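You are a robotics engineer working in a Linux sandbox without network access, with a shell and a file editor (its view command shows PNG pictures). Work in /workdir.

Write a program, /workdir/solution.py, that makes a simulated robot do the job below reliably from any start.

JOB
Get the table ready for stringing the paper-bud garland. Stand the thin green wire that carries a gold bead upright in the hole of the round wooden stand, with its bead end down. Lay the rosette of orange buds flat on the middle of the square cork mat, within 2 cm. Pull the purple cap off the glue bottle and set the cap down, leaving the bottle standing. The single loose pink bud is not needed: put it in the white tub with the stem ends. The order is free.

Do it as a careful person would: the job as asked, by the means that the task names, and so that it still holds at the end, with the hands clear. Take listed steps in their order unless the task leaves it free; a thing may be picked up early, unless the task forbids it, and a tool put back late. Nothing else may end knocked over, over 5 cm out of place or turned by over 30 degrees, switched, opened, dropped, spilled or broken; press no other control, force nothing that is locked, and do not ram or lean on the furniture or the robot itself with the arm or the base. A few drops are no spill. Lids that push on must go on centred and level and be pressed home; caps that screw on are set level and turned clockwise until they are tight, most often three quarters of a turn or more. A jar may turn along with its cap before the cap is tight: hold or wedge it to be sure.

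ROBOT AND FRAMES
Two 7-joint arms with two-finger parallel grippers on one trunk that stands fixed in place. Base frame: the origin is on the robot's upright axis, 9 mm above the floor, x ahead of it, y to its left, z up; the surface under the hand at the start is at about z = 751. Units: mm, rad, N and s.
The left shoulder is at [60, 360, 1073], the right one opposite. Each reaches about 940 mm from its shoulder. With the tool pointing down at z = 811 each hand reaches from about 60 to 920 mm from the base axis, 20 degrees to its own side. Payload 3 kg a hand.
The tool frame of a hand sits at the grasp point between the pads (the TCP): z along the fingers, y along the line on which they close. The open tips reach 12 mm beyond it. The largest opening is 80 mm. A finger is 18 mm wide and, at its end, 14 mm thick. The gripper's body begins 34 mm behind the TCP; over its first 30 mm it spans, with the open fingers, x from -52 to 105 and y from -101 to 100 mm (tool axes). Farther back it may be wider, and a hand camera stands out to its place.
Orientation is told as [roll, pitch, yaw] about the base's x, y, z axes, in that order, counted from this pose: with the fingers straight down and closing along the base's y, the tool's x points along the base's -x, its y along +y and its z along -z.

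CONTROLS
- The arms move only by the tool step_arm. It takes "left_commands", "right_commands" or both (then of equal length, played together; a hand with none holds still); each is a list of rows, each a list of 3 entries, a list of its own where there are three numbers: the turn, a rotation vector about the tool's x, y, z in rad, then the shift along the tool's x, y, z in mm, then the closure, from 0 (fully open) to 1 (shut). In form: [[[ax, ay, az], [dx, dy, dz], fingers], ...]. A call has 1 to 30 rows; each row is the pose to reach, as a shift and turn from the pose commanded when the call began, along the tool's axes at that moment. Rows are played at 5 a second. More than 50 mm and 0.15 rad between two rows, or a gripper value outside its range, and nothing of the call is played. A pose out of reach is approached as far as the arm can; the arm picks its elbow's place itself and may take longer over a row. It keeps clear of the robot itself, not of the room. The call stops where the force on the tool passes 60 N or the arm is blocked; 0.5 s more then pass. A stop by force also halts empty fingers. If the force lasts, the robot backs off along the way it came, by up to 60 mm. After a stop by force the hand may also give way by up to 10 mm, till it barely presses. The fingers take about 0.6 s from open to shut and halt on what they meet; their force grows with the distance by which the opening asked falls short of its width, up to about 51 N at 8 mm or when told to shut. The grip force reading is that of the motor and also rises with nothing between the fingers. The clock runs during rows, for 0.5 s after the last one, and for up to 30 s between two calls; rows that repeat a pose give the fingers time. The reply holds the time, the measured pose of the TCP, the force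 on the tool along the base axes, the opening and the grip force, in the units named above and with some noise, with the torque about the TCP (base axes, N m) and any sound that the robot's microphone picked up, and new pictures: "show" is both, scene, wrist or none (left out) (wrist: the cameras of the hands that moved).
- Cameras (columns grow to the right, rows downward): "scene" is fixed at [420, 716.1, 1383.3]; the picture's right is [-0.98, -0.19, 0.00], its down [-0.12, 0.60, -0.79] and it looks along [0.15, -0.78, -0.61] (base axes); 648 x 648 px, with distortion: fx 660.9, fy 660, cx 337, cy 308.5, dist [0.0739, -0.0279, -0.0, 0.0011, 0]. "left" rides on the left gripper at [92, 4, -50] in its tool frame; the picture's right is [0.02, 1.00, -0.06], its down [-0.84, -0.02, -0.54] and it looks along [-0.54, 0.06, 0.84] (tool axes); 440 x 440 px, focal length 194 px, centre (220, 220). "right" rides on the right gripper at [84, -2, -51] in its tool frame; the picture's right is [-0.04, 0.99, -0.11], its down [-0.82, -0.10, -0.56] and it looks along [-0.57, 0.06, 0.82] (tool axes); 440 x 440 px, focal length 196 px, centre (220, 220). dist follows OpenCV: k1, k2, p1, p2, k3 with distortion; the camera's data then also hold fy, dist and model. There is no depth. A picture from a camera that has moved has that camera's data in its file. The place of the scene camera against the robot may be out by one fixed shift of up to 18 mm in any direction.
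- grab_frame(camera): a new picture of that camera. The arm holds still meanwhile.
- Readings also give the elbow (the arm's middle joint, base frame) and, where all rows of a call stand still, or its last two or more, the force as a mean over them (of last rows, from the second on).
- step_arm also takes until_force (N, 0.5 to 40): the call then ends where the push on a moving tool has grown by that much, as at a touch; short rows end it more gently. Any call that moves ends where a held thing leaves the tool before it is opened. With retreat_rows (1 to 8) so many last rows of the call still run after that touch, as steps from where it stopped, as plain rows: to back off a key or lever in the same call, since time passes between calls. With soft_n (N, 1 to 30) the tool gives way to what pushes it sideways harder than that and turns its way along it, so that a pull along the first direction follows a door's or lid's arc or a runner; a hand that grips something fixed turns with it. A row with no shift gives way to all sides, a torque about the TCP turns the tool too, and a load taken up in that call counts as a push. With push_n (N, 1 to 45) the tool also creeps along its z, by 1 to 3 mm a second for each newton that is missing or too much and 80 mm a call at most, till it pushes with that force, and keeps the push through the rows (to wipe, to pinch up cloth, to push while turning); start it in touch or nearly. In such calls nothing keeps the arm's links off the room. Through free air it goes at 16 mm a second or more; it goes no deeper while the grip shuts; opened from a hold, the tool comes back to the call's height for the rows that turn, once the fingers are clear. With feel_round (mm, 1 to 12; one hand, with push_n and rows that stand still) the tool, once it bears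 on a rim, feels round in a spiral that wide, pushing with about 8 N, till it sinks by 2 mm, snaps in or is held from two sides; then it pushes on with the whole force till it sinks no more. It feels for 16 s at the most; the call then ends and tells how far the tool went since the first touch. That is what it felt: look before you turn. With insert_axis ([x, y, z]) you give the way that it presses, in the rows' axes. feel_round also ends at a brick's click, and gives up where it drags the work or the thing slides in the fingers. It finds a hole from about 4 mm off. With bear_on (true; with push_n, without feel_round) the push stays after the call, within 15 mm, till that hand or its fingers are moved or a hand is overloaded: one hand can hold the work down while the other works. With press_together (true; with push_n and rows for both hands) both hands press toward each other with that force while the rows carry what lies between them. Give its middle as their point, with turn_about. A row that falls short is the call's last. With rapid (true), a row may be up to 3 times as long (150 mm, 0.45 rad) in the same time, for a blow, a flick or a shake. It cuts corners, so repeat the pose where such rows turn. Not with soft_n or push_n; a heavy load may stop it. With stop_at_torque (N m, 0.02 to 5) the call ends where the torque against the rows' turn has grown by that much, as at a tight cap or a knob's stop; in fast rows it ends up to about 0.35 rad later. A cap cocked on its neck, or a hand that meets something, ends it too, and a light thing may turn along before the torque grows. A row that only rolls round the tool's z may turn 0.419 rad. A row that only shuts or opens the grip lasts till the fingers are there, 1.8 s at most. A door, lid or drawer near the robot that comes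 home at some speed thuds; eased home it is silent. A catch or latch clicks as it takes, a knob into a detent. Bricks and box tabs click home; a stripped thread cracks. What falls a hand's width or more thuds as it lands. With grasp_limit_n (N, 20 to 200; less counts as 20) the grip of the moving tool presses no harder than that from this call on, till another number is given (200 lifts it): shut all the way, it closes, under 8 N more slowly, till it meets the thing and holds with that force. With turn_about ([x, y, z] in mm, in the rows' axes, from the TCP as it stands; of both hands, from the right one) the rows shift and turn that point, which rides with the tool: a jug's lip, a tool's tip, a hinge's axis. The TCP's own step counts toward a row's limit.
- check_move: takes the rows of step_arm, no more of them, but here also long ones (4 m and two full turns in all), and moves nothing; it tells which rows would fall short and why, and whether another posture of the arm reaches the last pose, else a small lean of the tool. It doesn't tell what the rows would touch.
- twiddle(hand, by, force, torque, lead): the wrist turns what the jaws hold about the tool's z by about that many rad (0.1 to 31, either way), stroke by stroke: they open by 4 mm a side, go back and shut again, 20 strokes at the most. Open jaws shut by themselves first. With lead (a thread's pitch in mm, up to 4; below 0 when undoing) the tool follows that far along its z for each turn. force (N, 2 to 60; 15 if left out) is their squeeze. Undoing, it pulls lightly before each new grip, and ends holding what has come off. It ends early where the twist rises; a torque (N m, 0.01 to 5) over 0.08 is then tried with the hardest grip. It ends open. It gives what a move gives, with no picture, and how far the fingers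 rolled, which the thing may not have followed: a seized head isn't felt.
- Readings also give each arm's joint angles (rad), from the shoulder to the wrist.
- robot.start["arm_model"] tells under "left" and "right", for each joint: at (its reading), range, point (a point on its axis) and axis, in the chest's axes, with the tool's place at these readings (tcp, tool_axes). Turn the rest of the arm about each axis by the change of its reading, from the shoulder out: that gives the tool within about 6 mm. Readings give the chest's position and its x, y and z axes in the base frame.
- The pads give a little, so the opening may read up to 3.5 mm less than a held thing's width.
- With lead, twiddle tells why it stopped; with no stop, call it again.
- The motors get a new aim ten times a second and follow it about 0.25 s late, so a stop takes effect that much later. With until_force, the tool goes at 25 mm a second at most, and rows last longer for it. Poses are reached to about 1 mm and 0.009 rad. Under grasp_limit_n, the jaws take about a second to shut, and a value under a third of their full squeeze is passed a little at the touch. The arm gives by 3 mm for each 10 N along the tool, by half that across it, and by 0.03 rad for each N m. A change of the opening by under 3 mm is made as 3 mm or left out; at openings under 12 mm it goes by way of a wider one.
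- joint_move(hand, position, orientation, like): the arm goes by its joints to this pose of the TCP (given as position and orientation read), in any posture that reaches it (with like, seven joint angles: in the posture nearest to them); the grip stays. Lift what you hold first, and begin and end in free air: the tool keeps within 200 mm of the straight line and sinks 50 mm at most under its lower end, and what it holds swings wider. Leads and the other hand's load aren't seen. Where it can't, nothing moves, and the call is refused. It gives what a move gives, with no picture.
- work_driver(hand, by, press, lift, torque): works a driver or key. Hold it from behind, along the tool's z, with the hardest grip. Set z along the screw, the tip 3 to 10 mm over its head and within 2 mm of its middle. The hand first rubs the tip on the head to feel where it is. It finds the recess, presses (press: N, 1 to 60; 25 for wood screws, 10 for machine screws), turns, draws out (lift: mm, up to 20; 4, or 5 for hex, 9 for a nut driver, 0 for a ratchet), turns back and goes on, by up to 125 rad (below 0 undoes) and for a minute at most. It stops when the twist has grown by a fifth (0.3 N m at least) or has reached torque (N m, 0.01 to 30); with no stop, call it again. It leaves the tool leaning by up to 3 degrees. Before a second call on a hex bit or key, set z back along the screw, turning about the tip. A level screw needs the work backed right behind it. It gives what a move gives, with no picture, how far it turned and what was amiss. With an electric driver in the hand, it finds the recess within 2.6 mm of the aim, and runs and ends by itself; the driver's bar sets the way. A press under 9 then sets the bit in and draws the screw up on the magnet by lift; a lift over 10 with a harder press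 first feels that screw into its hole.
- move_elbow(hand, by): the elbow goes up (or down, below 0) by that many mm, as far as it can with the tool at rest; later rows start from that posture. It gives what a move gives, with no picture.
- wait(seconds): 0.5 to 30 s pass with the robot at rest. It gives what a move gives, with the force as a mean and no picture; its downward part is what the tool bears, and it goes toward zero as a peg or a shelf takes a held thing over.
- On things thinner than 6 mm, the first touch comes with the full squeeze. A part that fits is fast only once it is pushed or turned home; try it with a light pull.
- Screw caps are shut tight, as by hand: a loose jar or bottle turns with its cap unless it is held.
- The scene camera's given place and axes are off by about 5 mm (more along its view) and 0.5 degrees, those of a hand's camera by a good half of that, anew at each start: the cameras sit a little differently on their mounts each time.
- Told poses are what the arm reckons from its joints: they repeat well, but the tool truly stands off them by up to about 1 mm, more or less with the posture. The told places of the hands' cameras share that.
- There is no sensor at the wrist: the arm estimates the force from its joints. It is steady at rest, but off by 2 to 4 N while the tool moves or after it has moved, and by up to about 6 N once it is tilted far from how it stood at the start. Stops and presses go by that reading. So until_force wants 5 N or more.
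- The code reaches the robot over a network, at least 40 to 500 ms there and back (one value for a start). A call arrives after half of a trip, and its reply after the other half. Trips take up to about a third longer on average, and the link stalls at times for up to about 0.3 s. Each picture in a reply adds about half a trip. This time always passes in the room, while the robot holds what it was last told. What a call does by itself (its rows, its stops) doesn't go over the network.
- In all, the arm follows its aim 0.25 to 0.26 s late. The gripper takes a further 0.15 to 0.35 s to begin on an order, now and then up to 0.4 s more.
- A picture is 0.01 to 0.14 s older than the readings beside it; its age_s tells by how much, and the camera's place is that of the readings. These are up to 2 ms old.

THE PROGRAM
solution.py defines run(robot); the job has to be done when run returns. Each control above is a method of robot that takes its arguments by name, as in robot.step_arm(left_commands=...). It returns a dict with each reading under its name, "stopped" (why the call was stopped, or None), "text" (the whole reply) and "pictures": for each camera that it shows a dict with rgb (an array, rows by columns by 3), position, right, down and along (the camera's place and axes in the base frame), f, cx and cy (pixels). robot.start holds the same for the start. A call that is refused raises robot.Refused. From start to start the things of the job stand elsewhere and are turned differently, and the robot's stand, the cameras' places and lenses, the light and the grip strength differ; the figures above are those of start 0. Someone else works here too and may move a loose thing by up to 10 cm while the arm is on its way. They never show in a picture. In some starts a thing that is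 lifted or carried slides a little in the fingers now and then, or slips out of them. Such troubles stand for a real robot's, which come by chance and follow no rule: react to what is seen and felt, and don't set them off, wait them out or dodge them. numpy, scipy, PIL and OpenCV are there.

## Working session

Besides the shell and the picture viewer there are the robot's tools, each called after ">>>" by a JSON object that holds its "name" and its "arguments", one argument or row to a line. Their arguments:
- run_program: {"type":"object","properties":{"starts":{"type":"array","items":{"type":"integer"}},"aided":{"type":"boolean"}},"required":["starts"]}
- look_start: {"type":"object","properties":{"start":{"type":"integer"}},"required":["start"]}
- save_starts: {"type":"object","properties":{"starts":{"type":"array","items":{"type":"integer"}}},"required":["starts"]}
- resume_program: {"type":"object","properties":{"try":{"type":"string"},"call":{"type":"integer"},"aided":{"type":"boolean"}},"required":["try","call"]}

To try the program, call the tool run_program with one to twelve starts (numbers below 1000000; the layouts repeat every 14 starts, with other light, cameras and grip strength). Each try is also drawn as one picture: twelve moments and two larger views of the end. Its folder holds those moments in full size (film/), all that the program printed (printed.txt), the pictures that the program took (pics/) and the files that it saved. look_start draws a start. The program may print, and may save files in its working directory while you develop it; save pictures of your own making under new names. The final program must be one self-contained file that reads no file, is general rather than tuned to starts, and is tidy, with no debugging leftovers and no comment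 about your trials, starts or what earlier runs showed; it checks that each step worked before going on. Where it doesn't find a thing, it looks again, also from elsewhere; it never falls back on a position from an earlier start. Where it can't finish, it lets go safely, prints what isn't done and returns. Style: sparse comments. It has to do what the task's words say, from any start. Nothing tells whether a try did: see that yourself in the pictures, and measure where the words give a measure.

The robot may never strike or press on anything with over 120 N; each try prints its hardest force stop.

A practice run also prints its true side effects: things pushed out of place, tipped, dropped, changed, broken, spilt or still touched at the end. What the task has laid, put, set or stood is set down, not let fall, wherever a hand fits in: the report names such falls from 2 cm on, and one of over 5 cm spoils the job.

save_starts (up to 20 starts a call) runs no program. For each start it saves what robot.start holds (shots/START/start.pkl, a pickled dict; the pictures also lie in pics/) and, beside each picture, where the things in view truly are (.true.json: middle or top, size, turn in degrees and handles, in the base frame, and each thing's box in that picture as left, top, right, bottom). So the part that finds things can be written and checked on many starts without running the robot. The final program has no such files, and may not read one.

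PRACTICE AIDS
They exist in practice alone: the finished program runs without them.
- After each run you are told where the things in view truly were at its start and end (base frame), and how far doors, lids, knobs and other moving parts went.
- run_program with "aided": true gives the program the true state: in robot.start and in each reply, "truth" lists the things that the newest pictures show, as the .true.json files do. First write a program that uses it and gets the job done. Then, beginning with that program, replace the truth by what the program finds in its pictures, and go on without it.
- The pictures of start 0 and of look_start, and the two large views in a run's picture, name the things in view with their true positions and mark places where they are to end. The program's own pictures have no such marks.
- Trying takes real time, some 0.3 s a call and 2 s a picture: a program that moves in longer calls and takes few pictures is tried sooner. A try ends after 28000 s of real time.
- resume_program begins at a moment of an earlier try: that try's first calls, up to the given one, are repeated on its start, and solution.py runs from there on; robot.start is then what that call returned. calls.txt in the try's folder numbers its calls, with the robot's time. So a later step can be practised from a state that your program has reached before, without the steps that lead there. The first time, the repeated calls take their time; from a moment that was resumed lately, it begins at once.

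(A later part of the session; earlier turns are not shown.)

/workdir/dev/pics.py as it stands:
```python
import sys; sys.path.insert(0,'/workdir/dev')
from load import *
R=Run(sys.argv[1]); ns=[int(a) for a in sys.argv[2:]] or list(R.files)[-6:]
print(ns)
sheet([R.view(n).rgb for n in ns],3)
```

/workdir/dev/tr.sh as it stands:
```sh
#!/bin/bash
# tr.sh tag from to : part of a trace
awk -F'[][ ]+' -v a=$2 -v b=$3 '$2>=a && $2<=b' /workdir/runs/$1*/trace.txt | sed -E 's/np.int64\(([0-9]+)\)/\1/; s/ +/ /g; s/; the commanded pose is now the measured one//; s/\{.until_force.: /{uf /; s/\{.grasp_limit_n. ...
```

```bash
cd /workdir
sed -i 's/| cut -c1-${4:-170}/| grep -v "^[0-9]* pic" | sed -E "s\/ q \\[[^]]*\\]\/${Q}\/" | cut -c1-${4:-170}/' dev/tr.sh; dev/tr.sh 028_start0 64 70; echo; dev/tr.sh 028_start0 205 262 | grep -v "locate [mtswr]\|locate bud"; python dev/pics.py 028_start0 67 68 70
```

```text
64 r 5 [669.9 -26.1 770.7] gap 66.2 0.1 F [-0.8 0.3 1.1] 
65 r 4 [669.3 -26.2 815.9] gap 66.2 0.1 F [-0.3 -0.6 -0.1] 
66 r 4 [669.3 -26.3 901.2] gap 66.2 0.0 F [-0.4 -1. 1. ] 
67 < locate mat ([669.0, -25.1], 3.0, 0, 0.95) (0.1s)
68 < locate rosette None (0.0s)
69 r 3 [669.3 -26.3 951.5] gap 66.2 0.0 F [ 0.3 -0.7 0.2] 
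70 < locate rosette None (0.0s)
70 PRINT Could not lay the rosette on the mat: the rosette is not where it was.
70 >> recover
70 >> survey

205 r 16 [808.7 -97.2 951.1] gap 56.0 0.0 F [ 0. -0.8 1.4] 
206 r 2 [810.1 -98.6 951.1] gap 56.0 0.1 F [-0.4 -0.3 2. ] 
207 < locate bottle ([809.0, -97.3], 0.0, 0, 0.73) (0.0s)
208 r 3 [808.8 -96.9 905.1] gap 56.0 0.1 F [ 1. -0.4 1.8] 
209 < locate bottle ([808.5, -97.3], 0.0, 0, 0.54) (0.1s)
210 r 8 {uf 8} [809.2 -96.6 855.9] gap 56.0 0.0 F [ 0. -0.2 2. ] 
211 r 4 {gl 30} [809.2 -96.6 856. ] gap 20.9 29.6 F [-0.1 -0.1 1.9] 
212 r 3 [808. -98.1 867.9] gap 20.9 29.7 F [ 0.6 -1.6 0.4] 
212 truth bottle [808.0, -98.0, 825.0] 62.0 0 inhand [14.7 0. 40.3]
212 truth cap [808.0, -98.0, 878.0] 62.0 0 
213 r 15 [ 599.9 -159.4 867.4] gap 20.9 29.8 F [1.5 0. 0.6] 
213 truth bottle [600.0, -160.0, 825.0] 62.0 1 inhand [14.6 -0.4 39.8]
213 truth cap [600.0, -159.0, 878.0] 62.0 1 
214 r 2 [ 600.3 -159.8 867.5] gap 20.9 30.2 F [ 0.5 -0.6 1. ] 
214 truth bottle [600.0, -160.0, 824.0] 62.0 0 inhand [15.3 -0.4 40.7]
214 truth cap [600.0, -160.0, 878.0] 62.0 0 
215 r 9 {uf 5} [ 600.4 -160. 855.9] gap 20.9 30.0 F [0.7 0.1 2.4] TOUCH
215 truth bottle [600.0, -160.0, 813.0] 62.0 0 inhand [15.2 -0.2 40.1]
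215 truth cap [600.0, -160.0, 867.0] 62.0 0 
215 < touch_down right 0.1 (5.1s)
216 r 5 [ 600. -160.1 855.9] gap 55.9 0.0 F [ 0.1 -0.1 1.4] 
216 truth bottle [599.0, -160.0, 813.0] 62.0 0 
216 truth cap [599.0, -160.0, 867.0] 62.0 0 
217 r 6 [ 599.9 -159.9 951.3] gap 55.9 0.1 F [ 0.1 -0.5 0. ] 
218 < locate bottle ([599.7, -160.1], 0.0, 0, 0.66) (0.0s)
218 < uncapping_plan ('left', 23.7, 0, [0.5, 0.6, -0.0, 1.9, 2.0, 1.2, 0.6]) (0.3s)
219 r 11 [ 398.7 -427.6 1071.8] gap 79.8 0.0 F [ 0.9 0.3 -0.1] 
220 l 11 [ 545.8 151.7 1067.8] gap 79.5 0.1 F [-0.6 -2.1 -1. ] 
221 l 11 [594.5 -99.6 929.8] gap 79.5 0.1 F [-2. -3.5 -0.3] 
222 l 2 [594.1 -98.2 928.7] gap 79.5 0.1 F [-1.8 -3.8 -0.5] 
223 < locate bottle ([599.7, -161.1], 0.0, 0, 0.78) (0.0s)
224 l 4 [ 594.6 -100.1 818.6] gap 79.5 0.1 F [-2.7 -2.7 -1. ] 
225 < locate bottle ([598.7, -159.6], 0.0, 0, 0.69) (0.1s)
226 l 7 {uf 10} [ 597.9 -156.9 813.7] gap 79.5 0.0 F [-0.9 -4.3 -1.1] 
227 l 4 {gl 30} [ 598. -156.8 813.8] gap 37.0 28.0 F [-0.9 -4.1 -1.2] 
227 truth bottle [599.0, -160.0, 813.0] 63.0 0 
227 truth cap [598.0, -160.0, 867.0] 63.0 0 
227 >> pull_cap left right
228 r 17 [ 601.1 -177.4 939.4] gap 34.9 0.0 F [-0.6 -1.2 1.2] 
229 r 2 [ 599.2 -176.4 939.3] gap 34.9 0.1 F [ 0. -1.8 2.2] 
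230 r 10 {uf 10} [ 598.4 -159.4 872.7] gap 34.9 0.0 F [-0.3 -2.1 1.5] 
231 r 4 {gl 30} [ 598.7 -159.6 872.8] gap 11.3 26.7 F [-0.9 -1.6 1.8] 
231 < cap_rest_plan right ('right', 25.0, 3, [1.2, 0.6, -0.8, 2.6, 0.7, 0.0, 0.6]) (0.3s)
232 r 17 [ 598.3 -159.6 900.3] gap 0.0 39.7 F [ 0.3 -1.8 0.8] stopped in row 15 (right hand): the held thing left the tool
232 truth cap [598.0, -161.0, 867.0] 63.0 0 
232 PRINT Could not take the cap off the bottle: the right hand stopped in row 15 (right hand): the held thing left the tool.
232 >> recover
233 r 5 [ 598.3 -160. 900.5] gap 30.0 0.0 F [ 0.1 -2.4 0.8] 
233 truth bottle [599.0, -161.0, 813.0] 63.0 0 
234 r 4 [ 599.9 -178.3 940.8] gap 30.0 0.2 F [ 0.6 -1.4 1.3] 
235 l 5 [ 598.1 -157.3 813.7] gap 67.1 0.2 F [-3. -2.7 -0.4] 
235 truth cap [599.0, -161.0, 867.0] 63.0 0 
236 l 4 [ 594.2 -113.4 817.7] gap 67.1 0.1 F [-3.2 -4.7 0.3] 
237 l 4 [ 594.9 -113.3 901.4] gap 67.1 0.1 F [-2.3 -4.3 -1. ] 
237 >> survey
238 l 11 [ 556.2 110. 1031.8] gap 79.9 0.0 F [-0.7 -1.8 -1.6] 
239 l 11 [ 401. 430. 1070.3] gap 79.9 0.0 F [ 0.3 -1.1 -0.1] 
240 r 17 [ 400.6 -430.9 1071.8] gap 79.8 0.0 F [0.9 0.3 0.5] 
241 l 8 [ 520.5 190.6 1022.5] gap 79.9 0.1 F [-0.4 -1.5 0.6] 
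241 r 8 [ 519. -188.9 1020.6] gap 79.8 0.1 F [0.2 1.3 0.7] 
244 l 6 [ 719.7 169.3 1100.7] gap 79.9 0.0 F [ 0.1 -0.2 -1.3] 
244 r 6 [ 719.9 -170.3 1101.9] gap 79.8 0.0 F [0.3 0.5 1.4] 
247 l 11 [ 400.8 430. 1069.3] gap 79.9 0.0 F [ 0.4 0.6 -0.2] 
247 r 11 [ 401.2 -430.2 1072.1] gap 79.8 0.0 F [-0.4 0.3 1.7] 
247 < locate bottle ([599.3, -160.5], 0.0, 0, 0.98) (0.1s)
247 < locate cap None (0.0s)
247 >> uncap
247 < uncapping_plan ('left', 23.0, 0, [0.5, 0.6, -0.0, 1.9, 2.0, 1.2, 0.6]) (0.3s)
247 < uncapping_plan ('left', 23.0, 0, [0.5, 0.6, -0.0, 1.9, 2.0, 1.2, 0.6]) (0.3s)
248 l 11 [ 543.7 148.7 1058.8] gap 79.9 0.0 F [-2.2 -2.4 -0.9] 
249 l 11 [593.8 -98.8 928.9] gap 79.9 0.0 F [-2. -3.6 -1.2] 
250 l 2 [593.8 -98.6 929. ] gap 79.9 0.1 F [-2.1 -3.9 -1.3] 
251 < locate bottle ([599.0, -161.4], 0.0, 0, 0.78) (0.1s)
252 l 4 [ 594. -100.4 818.7] gap 79.9 0.1 F [-1.2 -3.5 -1.4] 
253 < locate bottle ([598.2, -160.0], 0.0, 0, 0.7) (0.2s)
254 l 7 {uf 10} [ 598.7 -157.5 813. ] gap 79.9 0.1 F [-0.9 -3.9 -1.2] 
255 l 4 {gl 200} [ 598.8 -157.5 813.1] gap 36.4 50.8 F [-0.9 -3.9 -1.3] 
255 truth cap [599.0, -160.0, 867.0] 63.0 0 
255 >> pull_cap left right
256 r 17 [ 601.5 -177.5 940.5] gap 37.7 0.1 F [-0.7 -1.5 1. ] 
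256 truth bottle [599.0, -160.0, 813.0] 63.0 0 
257 r 2 [ 600.6 -177. 938.9] gap 37.7 0.0 F [-0.4 -2.6 1.1] 
258 r 10 {uf 10} [ 599.1 -159.6 872. ] gap 37.7 0.1 F [-0.4 -1.2 1.7] 
259 r 4 {gl 200} [ 599.1 -159.6 872.1] gap 11.1 51.2 F [-0.4 -1.3 1.7] 
259 truth bottle [599.0, -161.0, 813.0] 63.0 0 
259 < cap_rest_plan right ('right', 25.2, 27, [0.9, 0.5, -0.4, 2.4, 2.2, -0.3, -0.9]) (0.2s)
260 r 17 [ 599.5 -159.6 904.6] gap 11.1 50.7 F [-0.5 -1.2 0.3] heard: pop
260 truth bottle [599.0, -161.0, 814.0] 63.0 0 
260 truth cap [599.0, -161.0, 899.0] 63.0 0 
261 truth cap [600.0, -160.0, 899.0] 63.0 0 
261 PRINT Could not take the cap off the bottle: there is no clear way for the right hand.
261 >> recover
262 r 4 [ 599.4 -159.8 929.7] gap 11.1 51.5 F [-0.8 -1.9 0.5] 
262 truth cap [599.0, -160.0, 924.0] 63.0 0 inhand [2.6 0.4 5.1]
[67, 68, 70]
```

View /workdir/view/a.png

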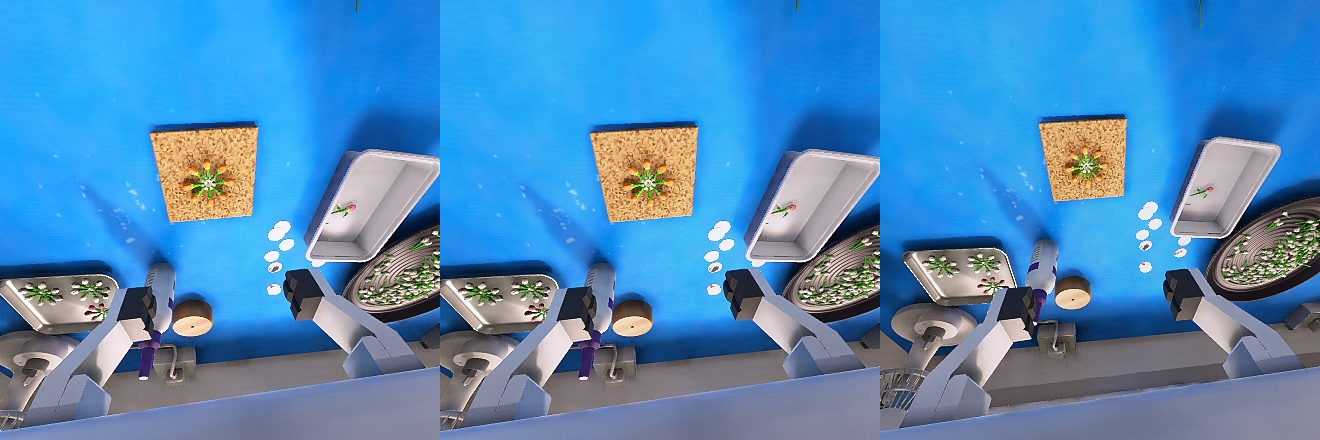

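```bash
cd /workdir && wc -l dev/src/*.py && cat dev/src/a_base.py dev/src/b_view.py
```

```text
  128 dev/src/a_base.py
  117 dev/src/b_view.py
  191 dev/src/c_find.py
  243 dev/src/d_arm.py
  173 dev/src/e_plan.py
  122 dev/src/f_scene.py
  564 dev/src/g_job.py
 1538 total
"""Gets the table ready for stringing the paper-bud garland.

Units are mm, N and degrees (joint angles: rad); places are in the base frame unless said otherwise.
"""
from collections import Counter
from dataclasses import dataclass, field, replace
from itertools import product

import cv2
import numpy as np
from scipy import ndimage
from scipy.optimize import least_squares
from scipy.spatial import cKDTree
from scipy.spatial.transform import Rotation

UP = np.array([0., 0., 1.])
FINGERS_DOWN = np.diag([-1., 1., -1.])
ROUGH_TABLE_HEIGHT = 755.
MOUNT_SPREAD = np.array([3, 3, 3, .005, .005, .005])

# Nominal shapes; a profile lists (radius, height).
MAT_SIDE, MAT_TOP = 100, 6
STAND_RADIUS, STAND_TOP = 35, 28
TUB_SIZE, TUB_TOP, TUB_FLOOR = (102, 145), 32, 3
ROSETTE_RADIUS, ROSETTE_TOP = 26.5, 8
BUD_RADIUS = 3.5
WIRE_LENGTH, WIRE_STUB, BEAD_RADIUS, WIRE_SLOPE = 140, 26, 6, .046
BOTTLE_RADIUS, BOTTLE_TOP = 19.5, 128
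BODY_PROFILE = ((17, 0), (19.5, 4), (19.5, 72), (17, 81), (11, 88))
COLLAR_PROFILE = ((10.5, 89), (10.5, 99), (6.5, 103))
CAP_PROFILE = ((6, 104), (4.5, 128))
CAP_LENGTH = 24


class Trouble(Exception):
    """A step did not work out."""


class Touch(Trouble):
    """A hand met something."""


class Slip(Trouble):
    """A held thing seems to have left the fingers."""


def norm(v):
    return np.linalg.norm(v, axis=-1)


def unit(v):
    return v / np.maximum(norm(v), 1e-9)[..., None]


def ramp(x, low, high):
    return np.clip((x - low) / (high - low), 0, 1)


def turn(axis, degrees):
    return Rotation.from_euler(axis, degrees, degrees=True).as_matrix()


def heading(degrees):
    a = np.radians(degrees)
    return np.stack([np.cos(a), np.sin(a)], -1)


def bearing(v):
    return np.degrees(np.arctan2(v[..., 1], v[..., 0]))


def at(xy, z):
    xy = np.asarray(xy, float)[..., :2]
    return np.concatenate([xy, np.broadcast_to(z, xy.shape[:-1])[..., None]], -1)


def circles(radii, count=32):
    return np.multiply.outer(np.atleast_1d(radii), heading(np.arange(count) * 360 / count))


def lathe(profile):
    return np.vstack([at(circles(radius)[0], height) for radius, height in profile])


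def slab(size, height, corner=0.):
    corners = np.array([[1, 1], [1, -1], [-1, 1], [-1, -1]]) * (np.array(size) / 2 - corner)
    return at((corners[:, None] + circles(corner, 16)).reshape(-1, 2), height)


def disc(radius):
    size = 2 * int(round(radius)) + 1
    return cv2.getStructuringElement(cv2.MORPH_ELLIPSE, (size, size))


def blobs(mask, least=1):
    """The (column, row) pixels of each connected patch."""
    count, labels, stats, _ = cv2.connectedComponentsWithStats(mask.astype(np.uint8))
    for k in range(1, count):
        x, y, w, h, area = stats[k]
        if area >= least:
            yield np.argwhere(labels[y:y + h, x:x + w] == k)[:, ::-1] + [x, y]


def sample(image, pixels):
    """Interpolated values at (column, row) places, zero outside the image."""
    pixels = np.asarray(pixels, np.float32)
    flat = pixels.reshape(-1, 2)
    padded = np.pad(flat, ((0, -len(flat) % 256), (0, 0))).reshape(-1, 256, 2)
    values = cv2.remap(image.astype(np.float32, copy=False), padded, None, cv2.INTER_LINEAR)
    return values.reshape(-1, *image.shape[2:])[:len(flat)].reshape(*pixels.shape[:-1], *image.shape[2:])


class Grid:
    """Square cells over all the ground that the arms can get to."""

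    def __init__(self, step):
        self.step, self.corner = step, np.array([60., -800.])
        self.xy = self.corner + step * np.stack(np.meshgrid(np.arange(1160 // step), np.arange(1700 // step)), -1)

    def cells(self, xy):
        return (xy[..., :2] - self.corner) / self.step

    def read(self, image, xy, *layer):
        cells = np.rint(self.cells(xy)).astype(int).clip(0, np.array(self.xy.shape[1::-1]) - 1)
        return image[(*layer, cells[..., 1], cells[..., 0])]


GRID = Grid(4)


# ---------------------------------------------------------------- pictures

class View:
    """One picture with its camera, and how much each of its pixels has of the colours that matter."""

    def __init__(self, picture, side, mount):
        self.side = side
        self.rgb = picture['rgb'].astype(np.float32)
        self.told = np.array([picture[k] for k in ('position', 'right', 'down', 'along')], float)
        self.remount(mount)
        self.focal = np.array([picture['f'], picture.get('fy', picture['f'])], float)
        self.centre = np.array([picture['cx'], picture['cy']], float) - 0.5
        self.dist = np.array(picture.get('dist', np.zeros(5)), float)
        self.light = self.rgb.mean(2)
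        r, g, b = cv2.split(self.rgb / (self.rgb.max(2, keepdims=True) + 10))
        self.blue = ramp(b - r, .3, .55) * ramp(g - r, .03, .15) * ramp(b - g, -.02, .08)
        self.solid = 1 - self.blue
        self.warm = ramp(r - b, .08, .25) * ramp(g - b, -.04, .04) * ramp(r - g, -.06, .02)
        self.purple = ramp(np.minimum(r, b) - g, .03, .14) * ramp(b - r, 0, .1) * ramp(b - g, .2, .35)
        self.pink = ramp(r - g, .06, .2) * ramp(b - g, -.08, .02) * ramp(b - r, .35, .15)
        self.green = ramp(g - r, .04, .16) * ramp(g - b, -.16, .02)
        self.pale = ramp(np.minimum(np.minimum(r, g), b), .45, .6)

    def remount(self, mount):
        """Corrects the camera's told pose by a shift and a turn in its own axes."""
        self.origin = self.told[0] + mount[:3] @ self.told[1:]
        self.axes = Rotation.from_rotvec(mount[3:]).as_matrix() @ self.told[1:]

    def distort(self, n):
        if not self.dist.any():
            return n
        k1, k2, p1, p2, k3 = self.dist
        x, y = n[..., 0], n[..., 1]
        r = np.minimum(x * x + y * y, 1.)
        tangent = np.stack([2 * p1 * x * y + p2 * (r + 2 * x * x), p1 * (r + 2 * y * y) + 2 * p2 * x * y], -1)
        return n * (1 + r * (k1 + r * (k2 + r * k3)))[..., None] + tangent

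    def project(self, points):
        c = (points - self.origin) @ self.axes.T
        pixels = self.distort(np.clip(c[..., :2] / np.maximum(c[..., 2:], 1.), -3, 3)) * self.focal + self.centre
        return np.where(c[..., 2:] > 1, pixels, -99.)

    def ray(self, pixels):
        n = goal = (np.asarray(pixels, float) - self.centre) / self.focal
        for _ in range(4 * self.dist.any()):
            n = n + goal - self.distort(n)
        return unit(at(n, 1.) @ self.axes)

    def on_plane(self, pixels, z):
        ray = self.ray(pixels)
        return (self.origin + ray * ((z - self.origin[2]) / np.minimum(ray[..., 2], -1e-3))[..., None])[..., :2]

    def read(self, image, points):
        return sample(image, self.project(points))

    def framed(self, pixels):
        return ((pixels > 0) & (pixels < np.array(self.light.shape[::-1]) - 1)).all(-1)

    def pixel_size(self, point):
        return max((point - self.origin) @ self.axes[2], 1.) / self.focal[0]

    def spots(self, image, z, least, most):
        """The middle pixel and all pixels of each patch of that colour whose area, at that height, is in bounds."""
        for pixels in blobs(image > .4, 2):
            weights = image[pixels[:, 1], pixels[:, 0]]
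            middle = np.average(pixels, 0, weights)
            point = at(self.on_plane(middle, z), z)
            area = weights.sum() * self.pixel_size(point) ** 2 * (self.ray(middle) @ self.axes[2])
            if 200 < norm(point[:2]) < 1100 and least < area < most:
                yield middle, pixels

    def islands(self, z, least, most):
        """Middles of the things on the blue cloth whose half width is within the bounds."""
        cover = cv2.medianBlur((self.read(self.blue, at(GRID.xy, z)) < .5).astype(np.uint8), 3)
        width = cv2.distanceTransform(cover, cv2.DIST_L2, 5) * GRID.step
        peaks = (width >= cv2.dilate(width, disc(4)) - 2) & (width > least) & (width < most)
        return [GRID.corner + GRID.step * cells.mean(0) for cells in blobs(peaks)]

    def edges(self, points, image, reach, count=56):
        """Looks for the edge of a colour round the outline of a convex body: normals, distances, how clean."""
        hull = cv2.convexHull(self.project(points).astype(np.float32))[:, 0].astype(float)
        sides = np.roll(hull, -1, 0) - hull
        run = np.r_[0, np.cumsum(norm(sides))]
        marks = (np.arange(count) + .5) * run[-1] / count
        k = np.clip(np.searchsorted(run, marks) - 1, 0, len(hull) - 1)
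        outline = hull[k] + unit(sides[k]) * (marks - run[k])[:, None]
        normals = unit(sides[k])[:, ::-1] * [1, -1]
        pixels = outline[:, None] + normals[:, None] * np.linspace(-reach, reach, 15)[:, None]
        values = sample(image, pixels)
        clean = (values[:, :2].mean(1) - values[:, -2:].mean(1) > .6) & self.framed(pixels).all(1)
        return normals, (outline * normals).sum(1) + (values.mean(1) - .5) * 2 * reach * 15 / 14, clean

    def fit(self, parts, xy, z, yaw=None, reaches=(14, 8, 4, 3)):
        """Fits convex parts, each with its colour, to the picture: place, yaw and the share of outline matched."""
        def placed(points, guess):
            return points @ turn('z', guess[2]).T + at(guess[:2], z)

        def misfit(guess):
            return np.concatenate([(self.project(placed(points, guess)) @ normals.T).max(0) + guess[3] - distances
                                   for (points, _), (normals, distances, _) in zip(parts, found)])

        guess = np.array([*xy, yaw or 0., 0.])
        size = self.pixel_size(at(xy, z))
        for reach in reaches:
            found = [self.edges(placed(points, guess), image, max(2.5, min(reach, np.ptp(points[:, 0]) / 3) / size))
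                     for points, image in parts]
            clean = np.concatenate([part[2] for part in found])
            if clean.mean() < .2:
                return guess[:2], guess[2], 0.
            stiffness = np.array([.02, .02, 9. if yaw is None else .02, 1.5])
            start = guess * [1, 1, 1, 0]
            guess = least_squares(lambda g: np.r_[misfit(g)[clean], (g - start) * stiffness], guess,
                                  loss='soft_l1', f_scale=.7, max_nfev=6).x
        matched = clean & (abs(misfit(guess)) < 1 + .8 / size)
        return guess[:2], guess[2], matched.mean() * ramp(abs(guess[3]), 2.5 + 2 / size, 1.2 + 1.5 / size)
```

```bash
cd /workdir && cat dev/src/c_find.py
```

```text
# ---------------------------------------------------------------- finding the things

@dataclass
class Thing:
    kind: str
    xy: np.ndarray
    yaw: float = 0.
    base: float = 0.
    score: float = 1.
    view: View = field(default=None, repr=False)

    def covers(self, xy, size):
        return (abs((xy - self.xy) @ turn('z', self.yaw)[:2, :2]) < np.divide(size, 2)).all(-1)


def bed(view, xy, known):
    """The height and the colour of what a small thing would lie on at that place."""
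    if 'tub' in known and known['tub'].covers(xy, np.subtract(TUB_SIZE, 8)):
        return TUB_FLOOR, np.maximum(view.pale, view.blue)
    if 'mat' in known and known['mat'].covers(xy, MAT_SIDE + 6):
        return MAT_TOP, np.maximum(view.warm, view.blue)
    return 0, view.blue


def corner_yaw(view, xy, z, folds, radius):
    cover = view.read(view.solid, at(xy + circles(radius + np.array([-4, 0, 4]), 72), z)).mean(0)
    return -np.degrees(np.angle(np.fft.fft(cover)[folds])) / folds


def last_known(kind, known):
    return [(known[kind].xy, known[kind].yaw)] if kind in known else []


def find_mat(view, table, known):
    shape, z = np.vstack([slab((MAT_SIDE, MAT_SIDE), height) for height in (0, MAT_TOP)]), table + MAT_TOP
    guesses = [(xy, corner_yaw(view, xy, z, 4, 58) + 45) for xy in view.islands(z, 40, 62)]
    for xy, yaw in guesses + last_known('mat', known):
        if view.read(view.warm, at(xy + circles((33, 40)), z)).mean() > .45:
            xy, yaw, score = view.fit([(shape, view.solid)], xy, table, yaw)
            yield Thing('mat', xy, yaw, 0, score)


def find_tub(view, table, known):
    shape, z = np.vstack([slab(TUB_SIZE, TUB_TOP, 12), slab(np.subtract(TUB_SIZE, 22), 0, 12)]), table + TUB_TOP
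    guesses = [(xy, corner_yaw(view, xy, z, 2, 66) + 90) for xy in view.islands(z - 8, 42, 74)]
    for xy, yaw in guesses + last_known('tub', known):
        if view.read(view.pale, at(xy + circles((15, 25, 35)), z)).mean() > .5:
            xy, yaw, score = view.fit([(shape, view.solid)], xy, table, yaw, (18, 14, 8, 4, 3))
            yield Thing('tub', xy, yaw, 0, score)


def find_stand(view, table, known):
    shape = lathe(((STAND_RADIUS, 0), (STAND_RADIUS, STAND_TOP)))
    for xy in view.islands(table + STAND_TOP / 2, 28, 48) + [xy for xy, _ in last_known('stand', known)]:
        xy, _, score = view.fit([(shape, view.solid)], xy, table)
        top = at(xy + circles((10, 16, 22, 28)), table + STAND_TOP)
        light = view.read(view.light, top)
        plain = np.mean(abs(light - np.median(light)) < .25 * np.median(light))
        yield Thing('stand', xy, 0, 0, score * ramp(plain, .4, .8) * (.7 + .3 * view.read(view.warm, top).mean()))


def find_bottle(view, table, known):
    for top, height in ((COLLAR_PROFILE + CAP_PROFILE, 103), (COLLAR_PROFILE, 96)):
        parts = [(lathe(BODY_PROFILE), view.solid), (lathe(top), view.purple)]
        for middle, _ in view.spots(view.purple, table + height, 100, 1200):
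            xy, _, score = view.fit(parts, view.on_plane(middle, table + height), table, reaches=(8, 5, 3))
            yield Thing('bottle', xy, 0, 0, score)


def find_cap(view, table, known):
    """A cap that is off its bottle; the yaw is along it if it lies."""
    for middle, pixels in view.spots(view.purple, table + 7, 60, 420):
        base, ground = bed(view, view.on_plane(middle, table + 7), known)
        z = table + base + 7
        xy, spread = view.on_plane(middle, z), np.cov(view.on_plane(pixels, z).T)
        around = view.read(ground, at(xy + circles((18, 22)), z)).mean()
        if 'bottle' in known:
            axis = at(known['bottle'].xy, table) + np.outer(np.arange(0, BOTTLE_TOP, 8), UP) - view.origin
            around *= norm(np.cross(axis, view.ray(middle))).min() > BOTTLE_RADIUS + 2
        yield Thing('cap', xy, bearing(np.linalg.eigh(spread)[1][:, 1]), base, ramp(around, .4, .85))


def find_rosette(view, table, known):
    """The yaw points along one of its eight buds."""
    green = cv2.GaussianBlur(view.read(view.green, at(GRID.xy, table + 6)), (0, 0), 9 / GRID.step)
    square = np.stack(np.meshgrid(*[np.linspace(-1, 1, 9)] * 2), -1).reshape(-1, 2)
    for cells in blobs((green >= cv2.dilate(green, disc(5))) & (green > .06)):
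        xy = GRID.corner + GRID.step * cells.mean(0)
        base, ground = bed(view, xy, known)
        z = table + base + ROSETTE_TOP / 2
        if view.read(ground, at(xy + circles((34, 38)), z)).mean() < .3:
            continue
        for span in (7, 1.6):
            places = xy + span * square
            red, _, blue = view.read(view.rgb, at(places[:, None, None] + circles((11, 14, 17, 21, 23, 25), 64), z)).T
            rings = (red - blue)[:, 3:].mean(1) - (red + blue)[:, :3].mean(1)
            waves = np.fft.fft(rings, axis=0)[8] / 64
            best = abs(waves).argmax()
            xy = places[best]
        yaw = -np.degrees(np.angle(waves[best])) / 8
        orange = view.read(view.warm, at(xy + np.multiply.outer((21.5, 23.5), heading(yaw + np.arange(8) * 45)), z))
        around = view.read(ground, at(xy + circles((32, 36)), z)).mean()
        even = abs(waves[best]) / (rings[:, best].std() + 5)
        yield Thing('rosette', xy, yaw, base, ramp(orange.mean(), .15, .5) * ramp(around, .3, .7) * ramp(even, .2, .5))


def apart_from_rosette(xy, known):
    return 'rosette' not in known or norm(xy - known['rosette'].xy) > ROSETTE_RADIUS + 6


def find_bud(view, table, known):
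    """The place is that of the head, the yaw points along the stem."""
    yaws = np.arange(0, 360, 4.)
    for middle, _ in view.spots(view.pink, table + BUD_RADIUS, 8, 160):
        base, ground = bed(view, view.on_plane(middle, table + BUD_RADIUS), known)
        z = table + base + BUD_RADIUS
        xy = view.on_plane(middle, z)
        colours = view.read(view.rgb, at(xy + circles((1, 9, 11, 13, 15, 17, 19, 21), len(yaws)), z))
        red, green, blue = colours.transpose(2, 0, 1) / (colours.max(-1) + 10)
        magenta, stem = (red + blue) / 2 - green, (green - np.maximum(red, blue))[1:].mean(0)
        head = magenta[0].mean() - np.percentile(magenta[1], 85)
        stem -= np.maximum(np.roll(stem, 8), np.roll(stem, -8))
        yaw = bearing(np.maximum(stem - .6 * stem.max(), 0) @ heading(yaws))
        around = view.read(ground, at(xy + circles((11, 15, 20)), z)).mean()
        score = ramp(head, .04, .14) * ramp(stem.max(), .04, .12) * ramp(around, .5, .8)
        score *= ramp(view.read(view.warm, at(xy + circles((.5, 2)), z)).mean(), .7, .3)
        yield Thing('bud', xy, yaw, base, score * apart_from_rosette(xy, known))


def find_wire(view, table, known):
    """The place is that of the bead, the yaw points from the far end toward it."""
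    z, yaws = table + BEAD_RADIUS, np.arange(0, 360, .5)
    run = np.arange(WIRE_STUB + 4, WIRE_LENGTH - WIRE_STUB - 6, 2.)
    heights = z - run[:, None] * WIRE_SLOPE
    for middle, _ in view.spots(view.solid, z, 35, 230):
        xy = view.on_plane(middle, z)
        line, side = xy - circles(run, len(yaws)), heading(yaws + 90) * (1.5 + 1.7 * view.pixel_size(at(xy, z)))
        left, centre, right = (view.read(view.rgb[..., 2], at(line + k * side, heights)) for k in (-1, 0, 1))
        dips = np.clip((np.minimum(left, right) - centre) / (centre + 40), -.1, .15).mean(0)
        dips = ndimage.gaussian_filter1d(dips - np.median(dips), 1, mode='wrap')
        best = dips.argmax()
        around = view.read(view.blue, at(xy + circles((11, 15)), z)).mean()
        along = view.read(view.blue, at(line[:16, best] + [[side[best]], [-side[best]]], z)).mean()
        gold = view.read(view.warm, at(xy + circles((1, 3)), z)).mean()
        score = ramp(dips[best], .008, .035) * ramp(around, .5, .85) * ramp(along, .4, .8) * ramp(gold, 0, .2)
        yield Thing('wire', xy, yaws[best], 0, score * apart_from_rosette(xy, known))


def find_hole(view, table, stand):
    """The place of the dark spot in the middle of the stand, or None."""
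    ticks = np.arange(-12, 12.1, .3)
    points = at(stand.xy + np.stack(np.meshgrid(ticks, ticks), -1), table + STAND_TOP)
    light = view.read(view.light, points)
    dark = cv2.GaussianBlur(1 - light / max(np.median(light), 1), (0, 0), 3)
    dark[norm(points[..., :2] - stand.xy) > 8] = 0
    if dark.max() < .08:
        return None
    labels = ndimage.label(dark > .55 * dark.max())[0]
    weights = (dark - .55 * dark.max()) * (labels == labels.flat[dark.argmax()])
    return np.average(points.reshape(-1, 3), 0, weights.ravel())[:2]


def shows_wire_standing(view, table, stand):
    slopes = at(circles(np.linspace(0, .15, 12), 48).reshape(-1, 2), 1.)
    lines = at(stand.xy, table + STAND_TOP) + slopes[:, None] * np.arange(45, 105, 3.)[:, None]
    return view.read(view.green, lines).mean(1).max() > .35


@dataclass
class Kind:
    finder: callable
    outline: np.ndarray
    height: int
    margin: int = 2
    symmetry: int = 0
    middle: float = None


KINDS = {
    'mat': Kind(find_mat, slab((MAT_SIDE, MAT_SIDE), 0)[:, :2], MAT_TOP + 1, symmetry=90, middle=MAT_TOP / 2),
    'tub': Kind(find_tub, slab(TUB_SIZE, 0, 12)[:, :2], TUB_TOP + 2, symmetry=180),
    'stand': Kind(find_stand, circles(STAND_RADIUS)[0], STAND_TOP + 2, middle=STAND_TOP / 2),
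    'bottle': Kind(find_bottle, circles(BOTTLE_RADIUS)[0], BOTTLE_TOP + 8, margin=8),
    'rosette': Kind(find_rosette, circles(ROSETTE_RADIUS)[0], 15, symmetry=45, middle=ROSETTE_TOP / 2),
    'bud': Kind(find_bud, np.array([[-3., 0], [26, 0]]), 9, margin=5, symmetry=360, middle=BUD_RADIUS),
    'wire': Kind(find_wire, np.array([[WIRE_STUB, 0.], [WIRE_STUB - WIRE_LENGTH, 0]]), 13, 6, 360, BEAD_RADIUS),
    'cap': Kind(find_cap, circles(10)[0], CAP_LENGTH + 2),
    'standing wire': Kind(None, circles(8)[0], WIRE_LENGTH + 20, margin=8),
}
```

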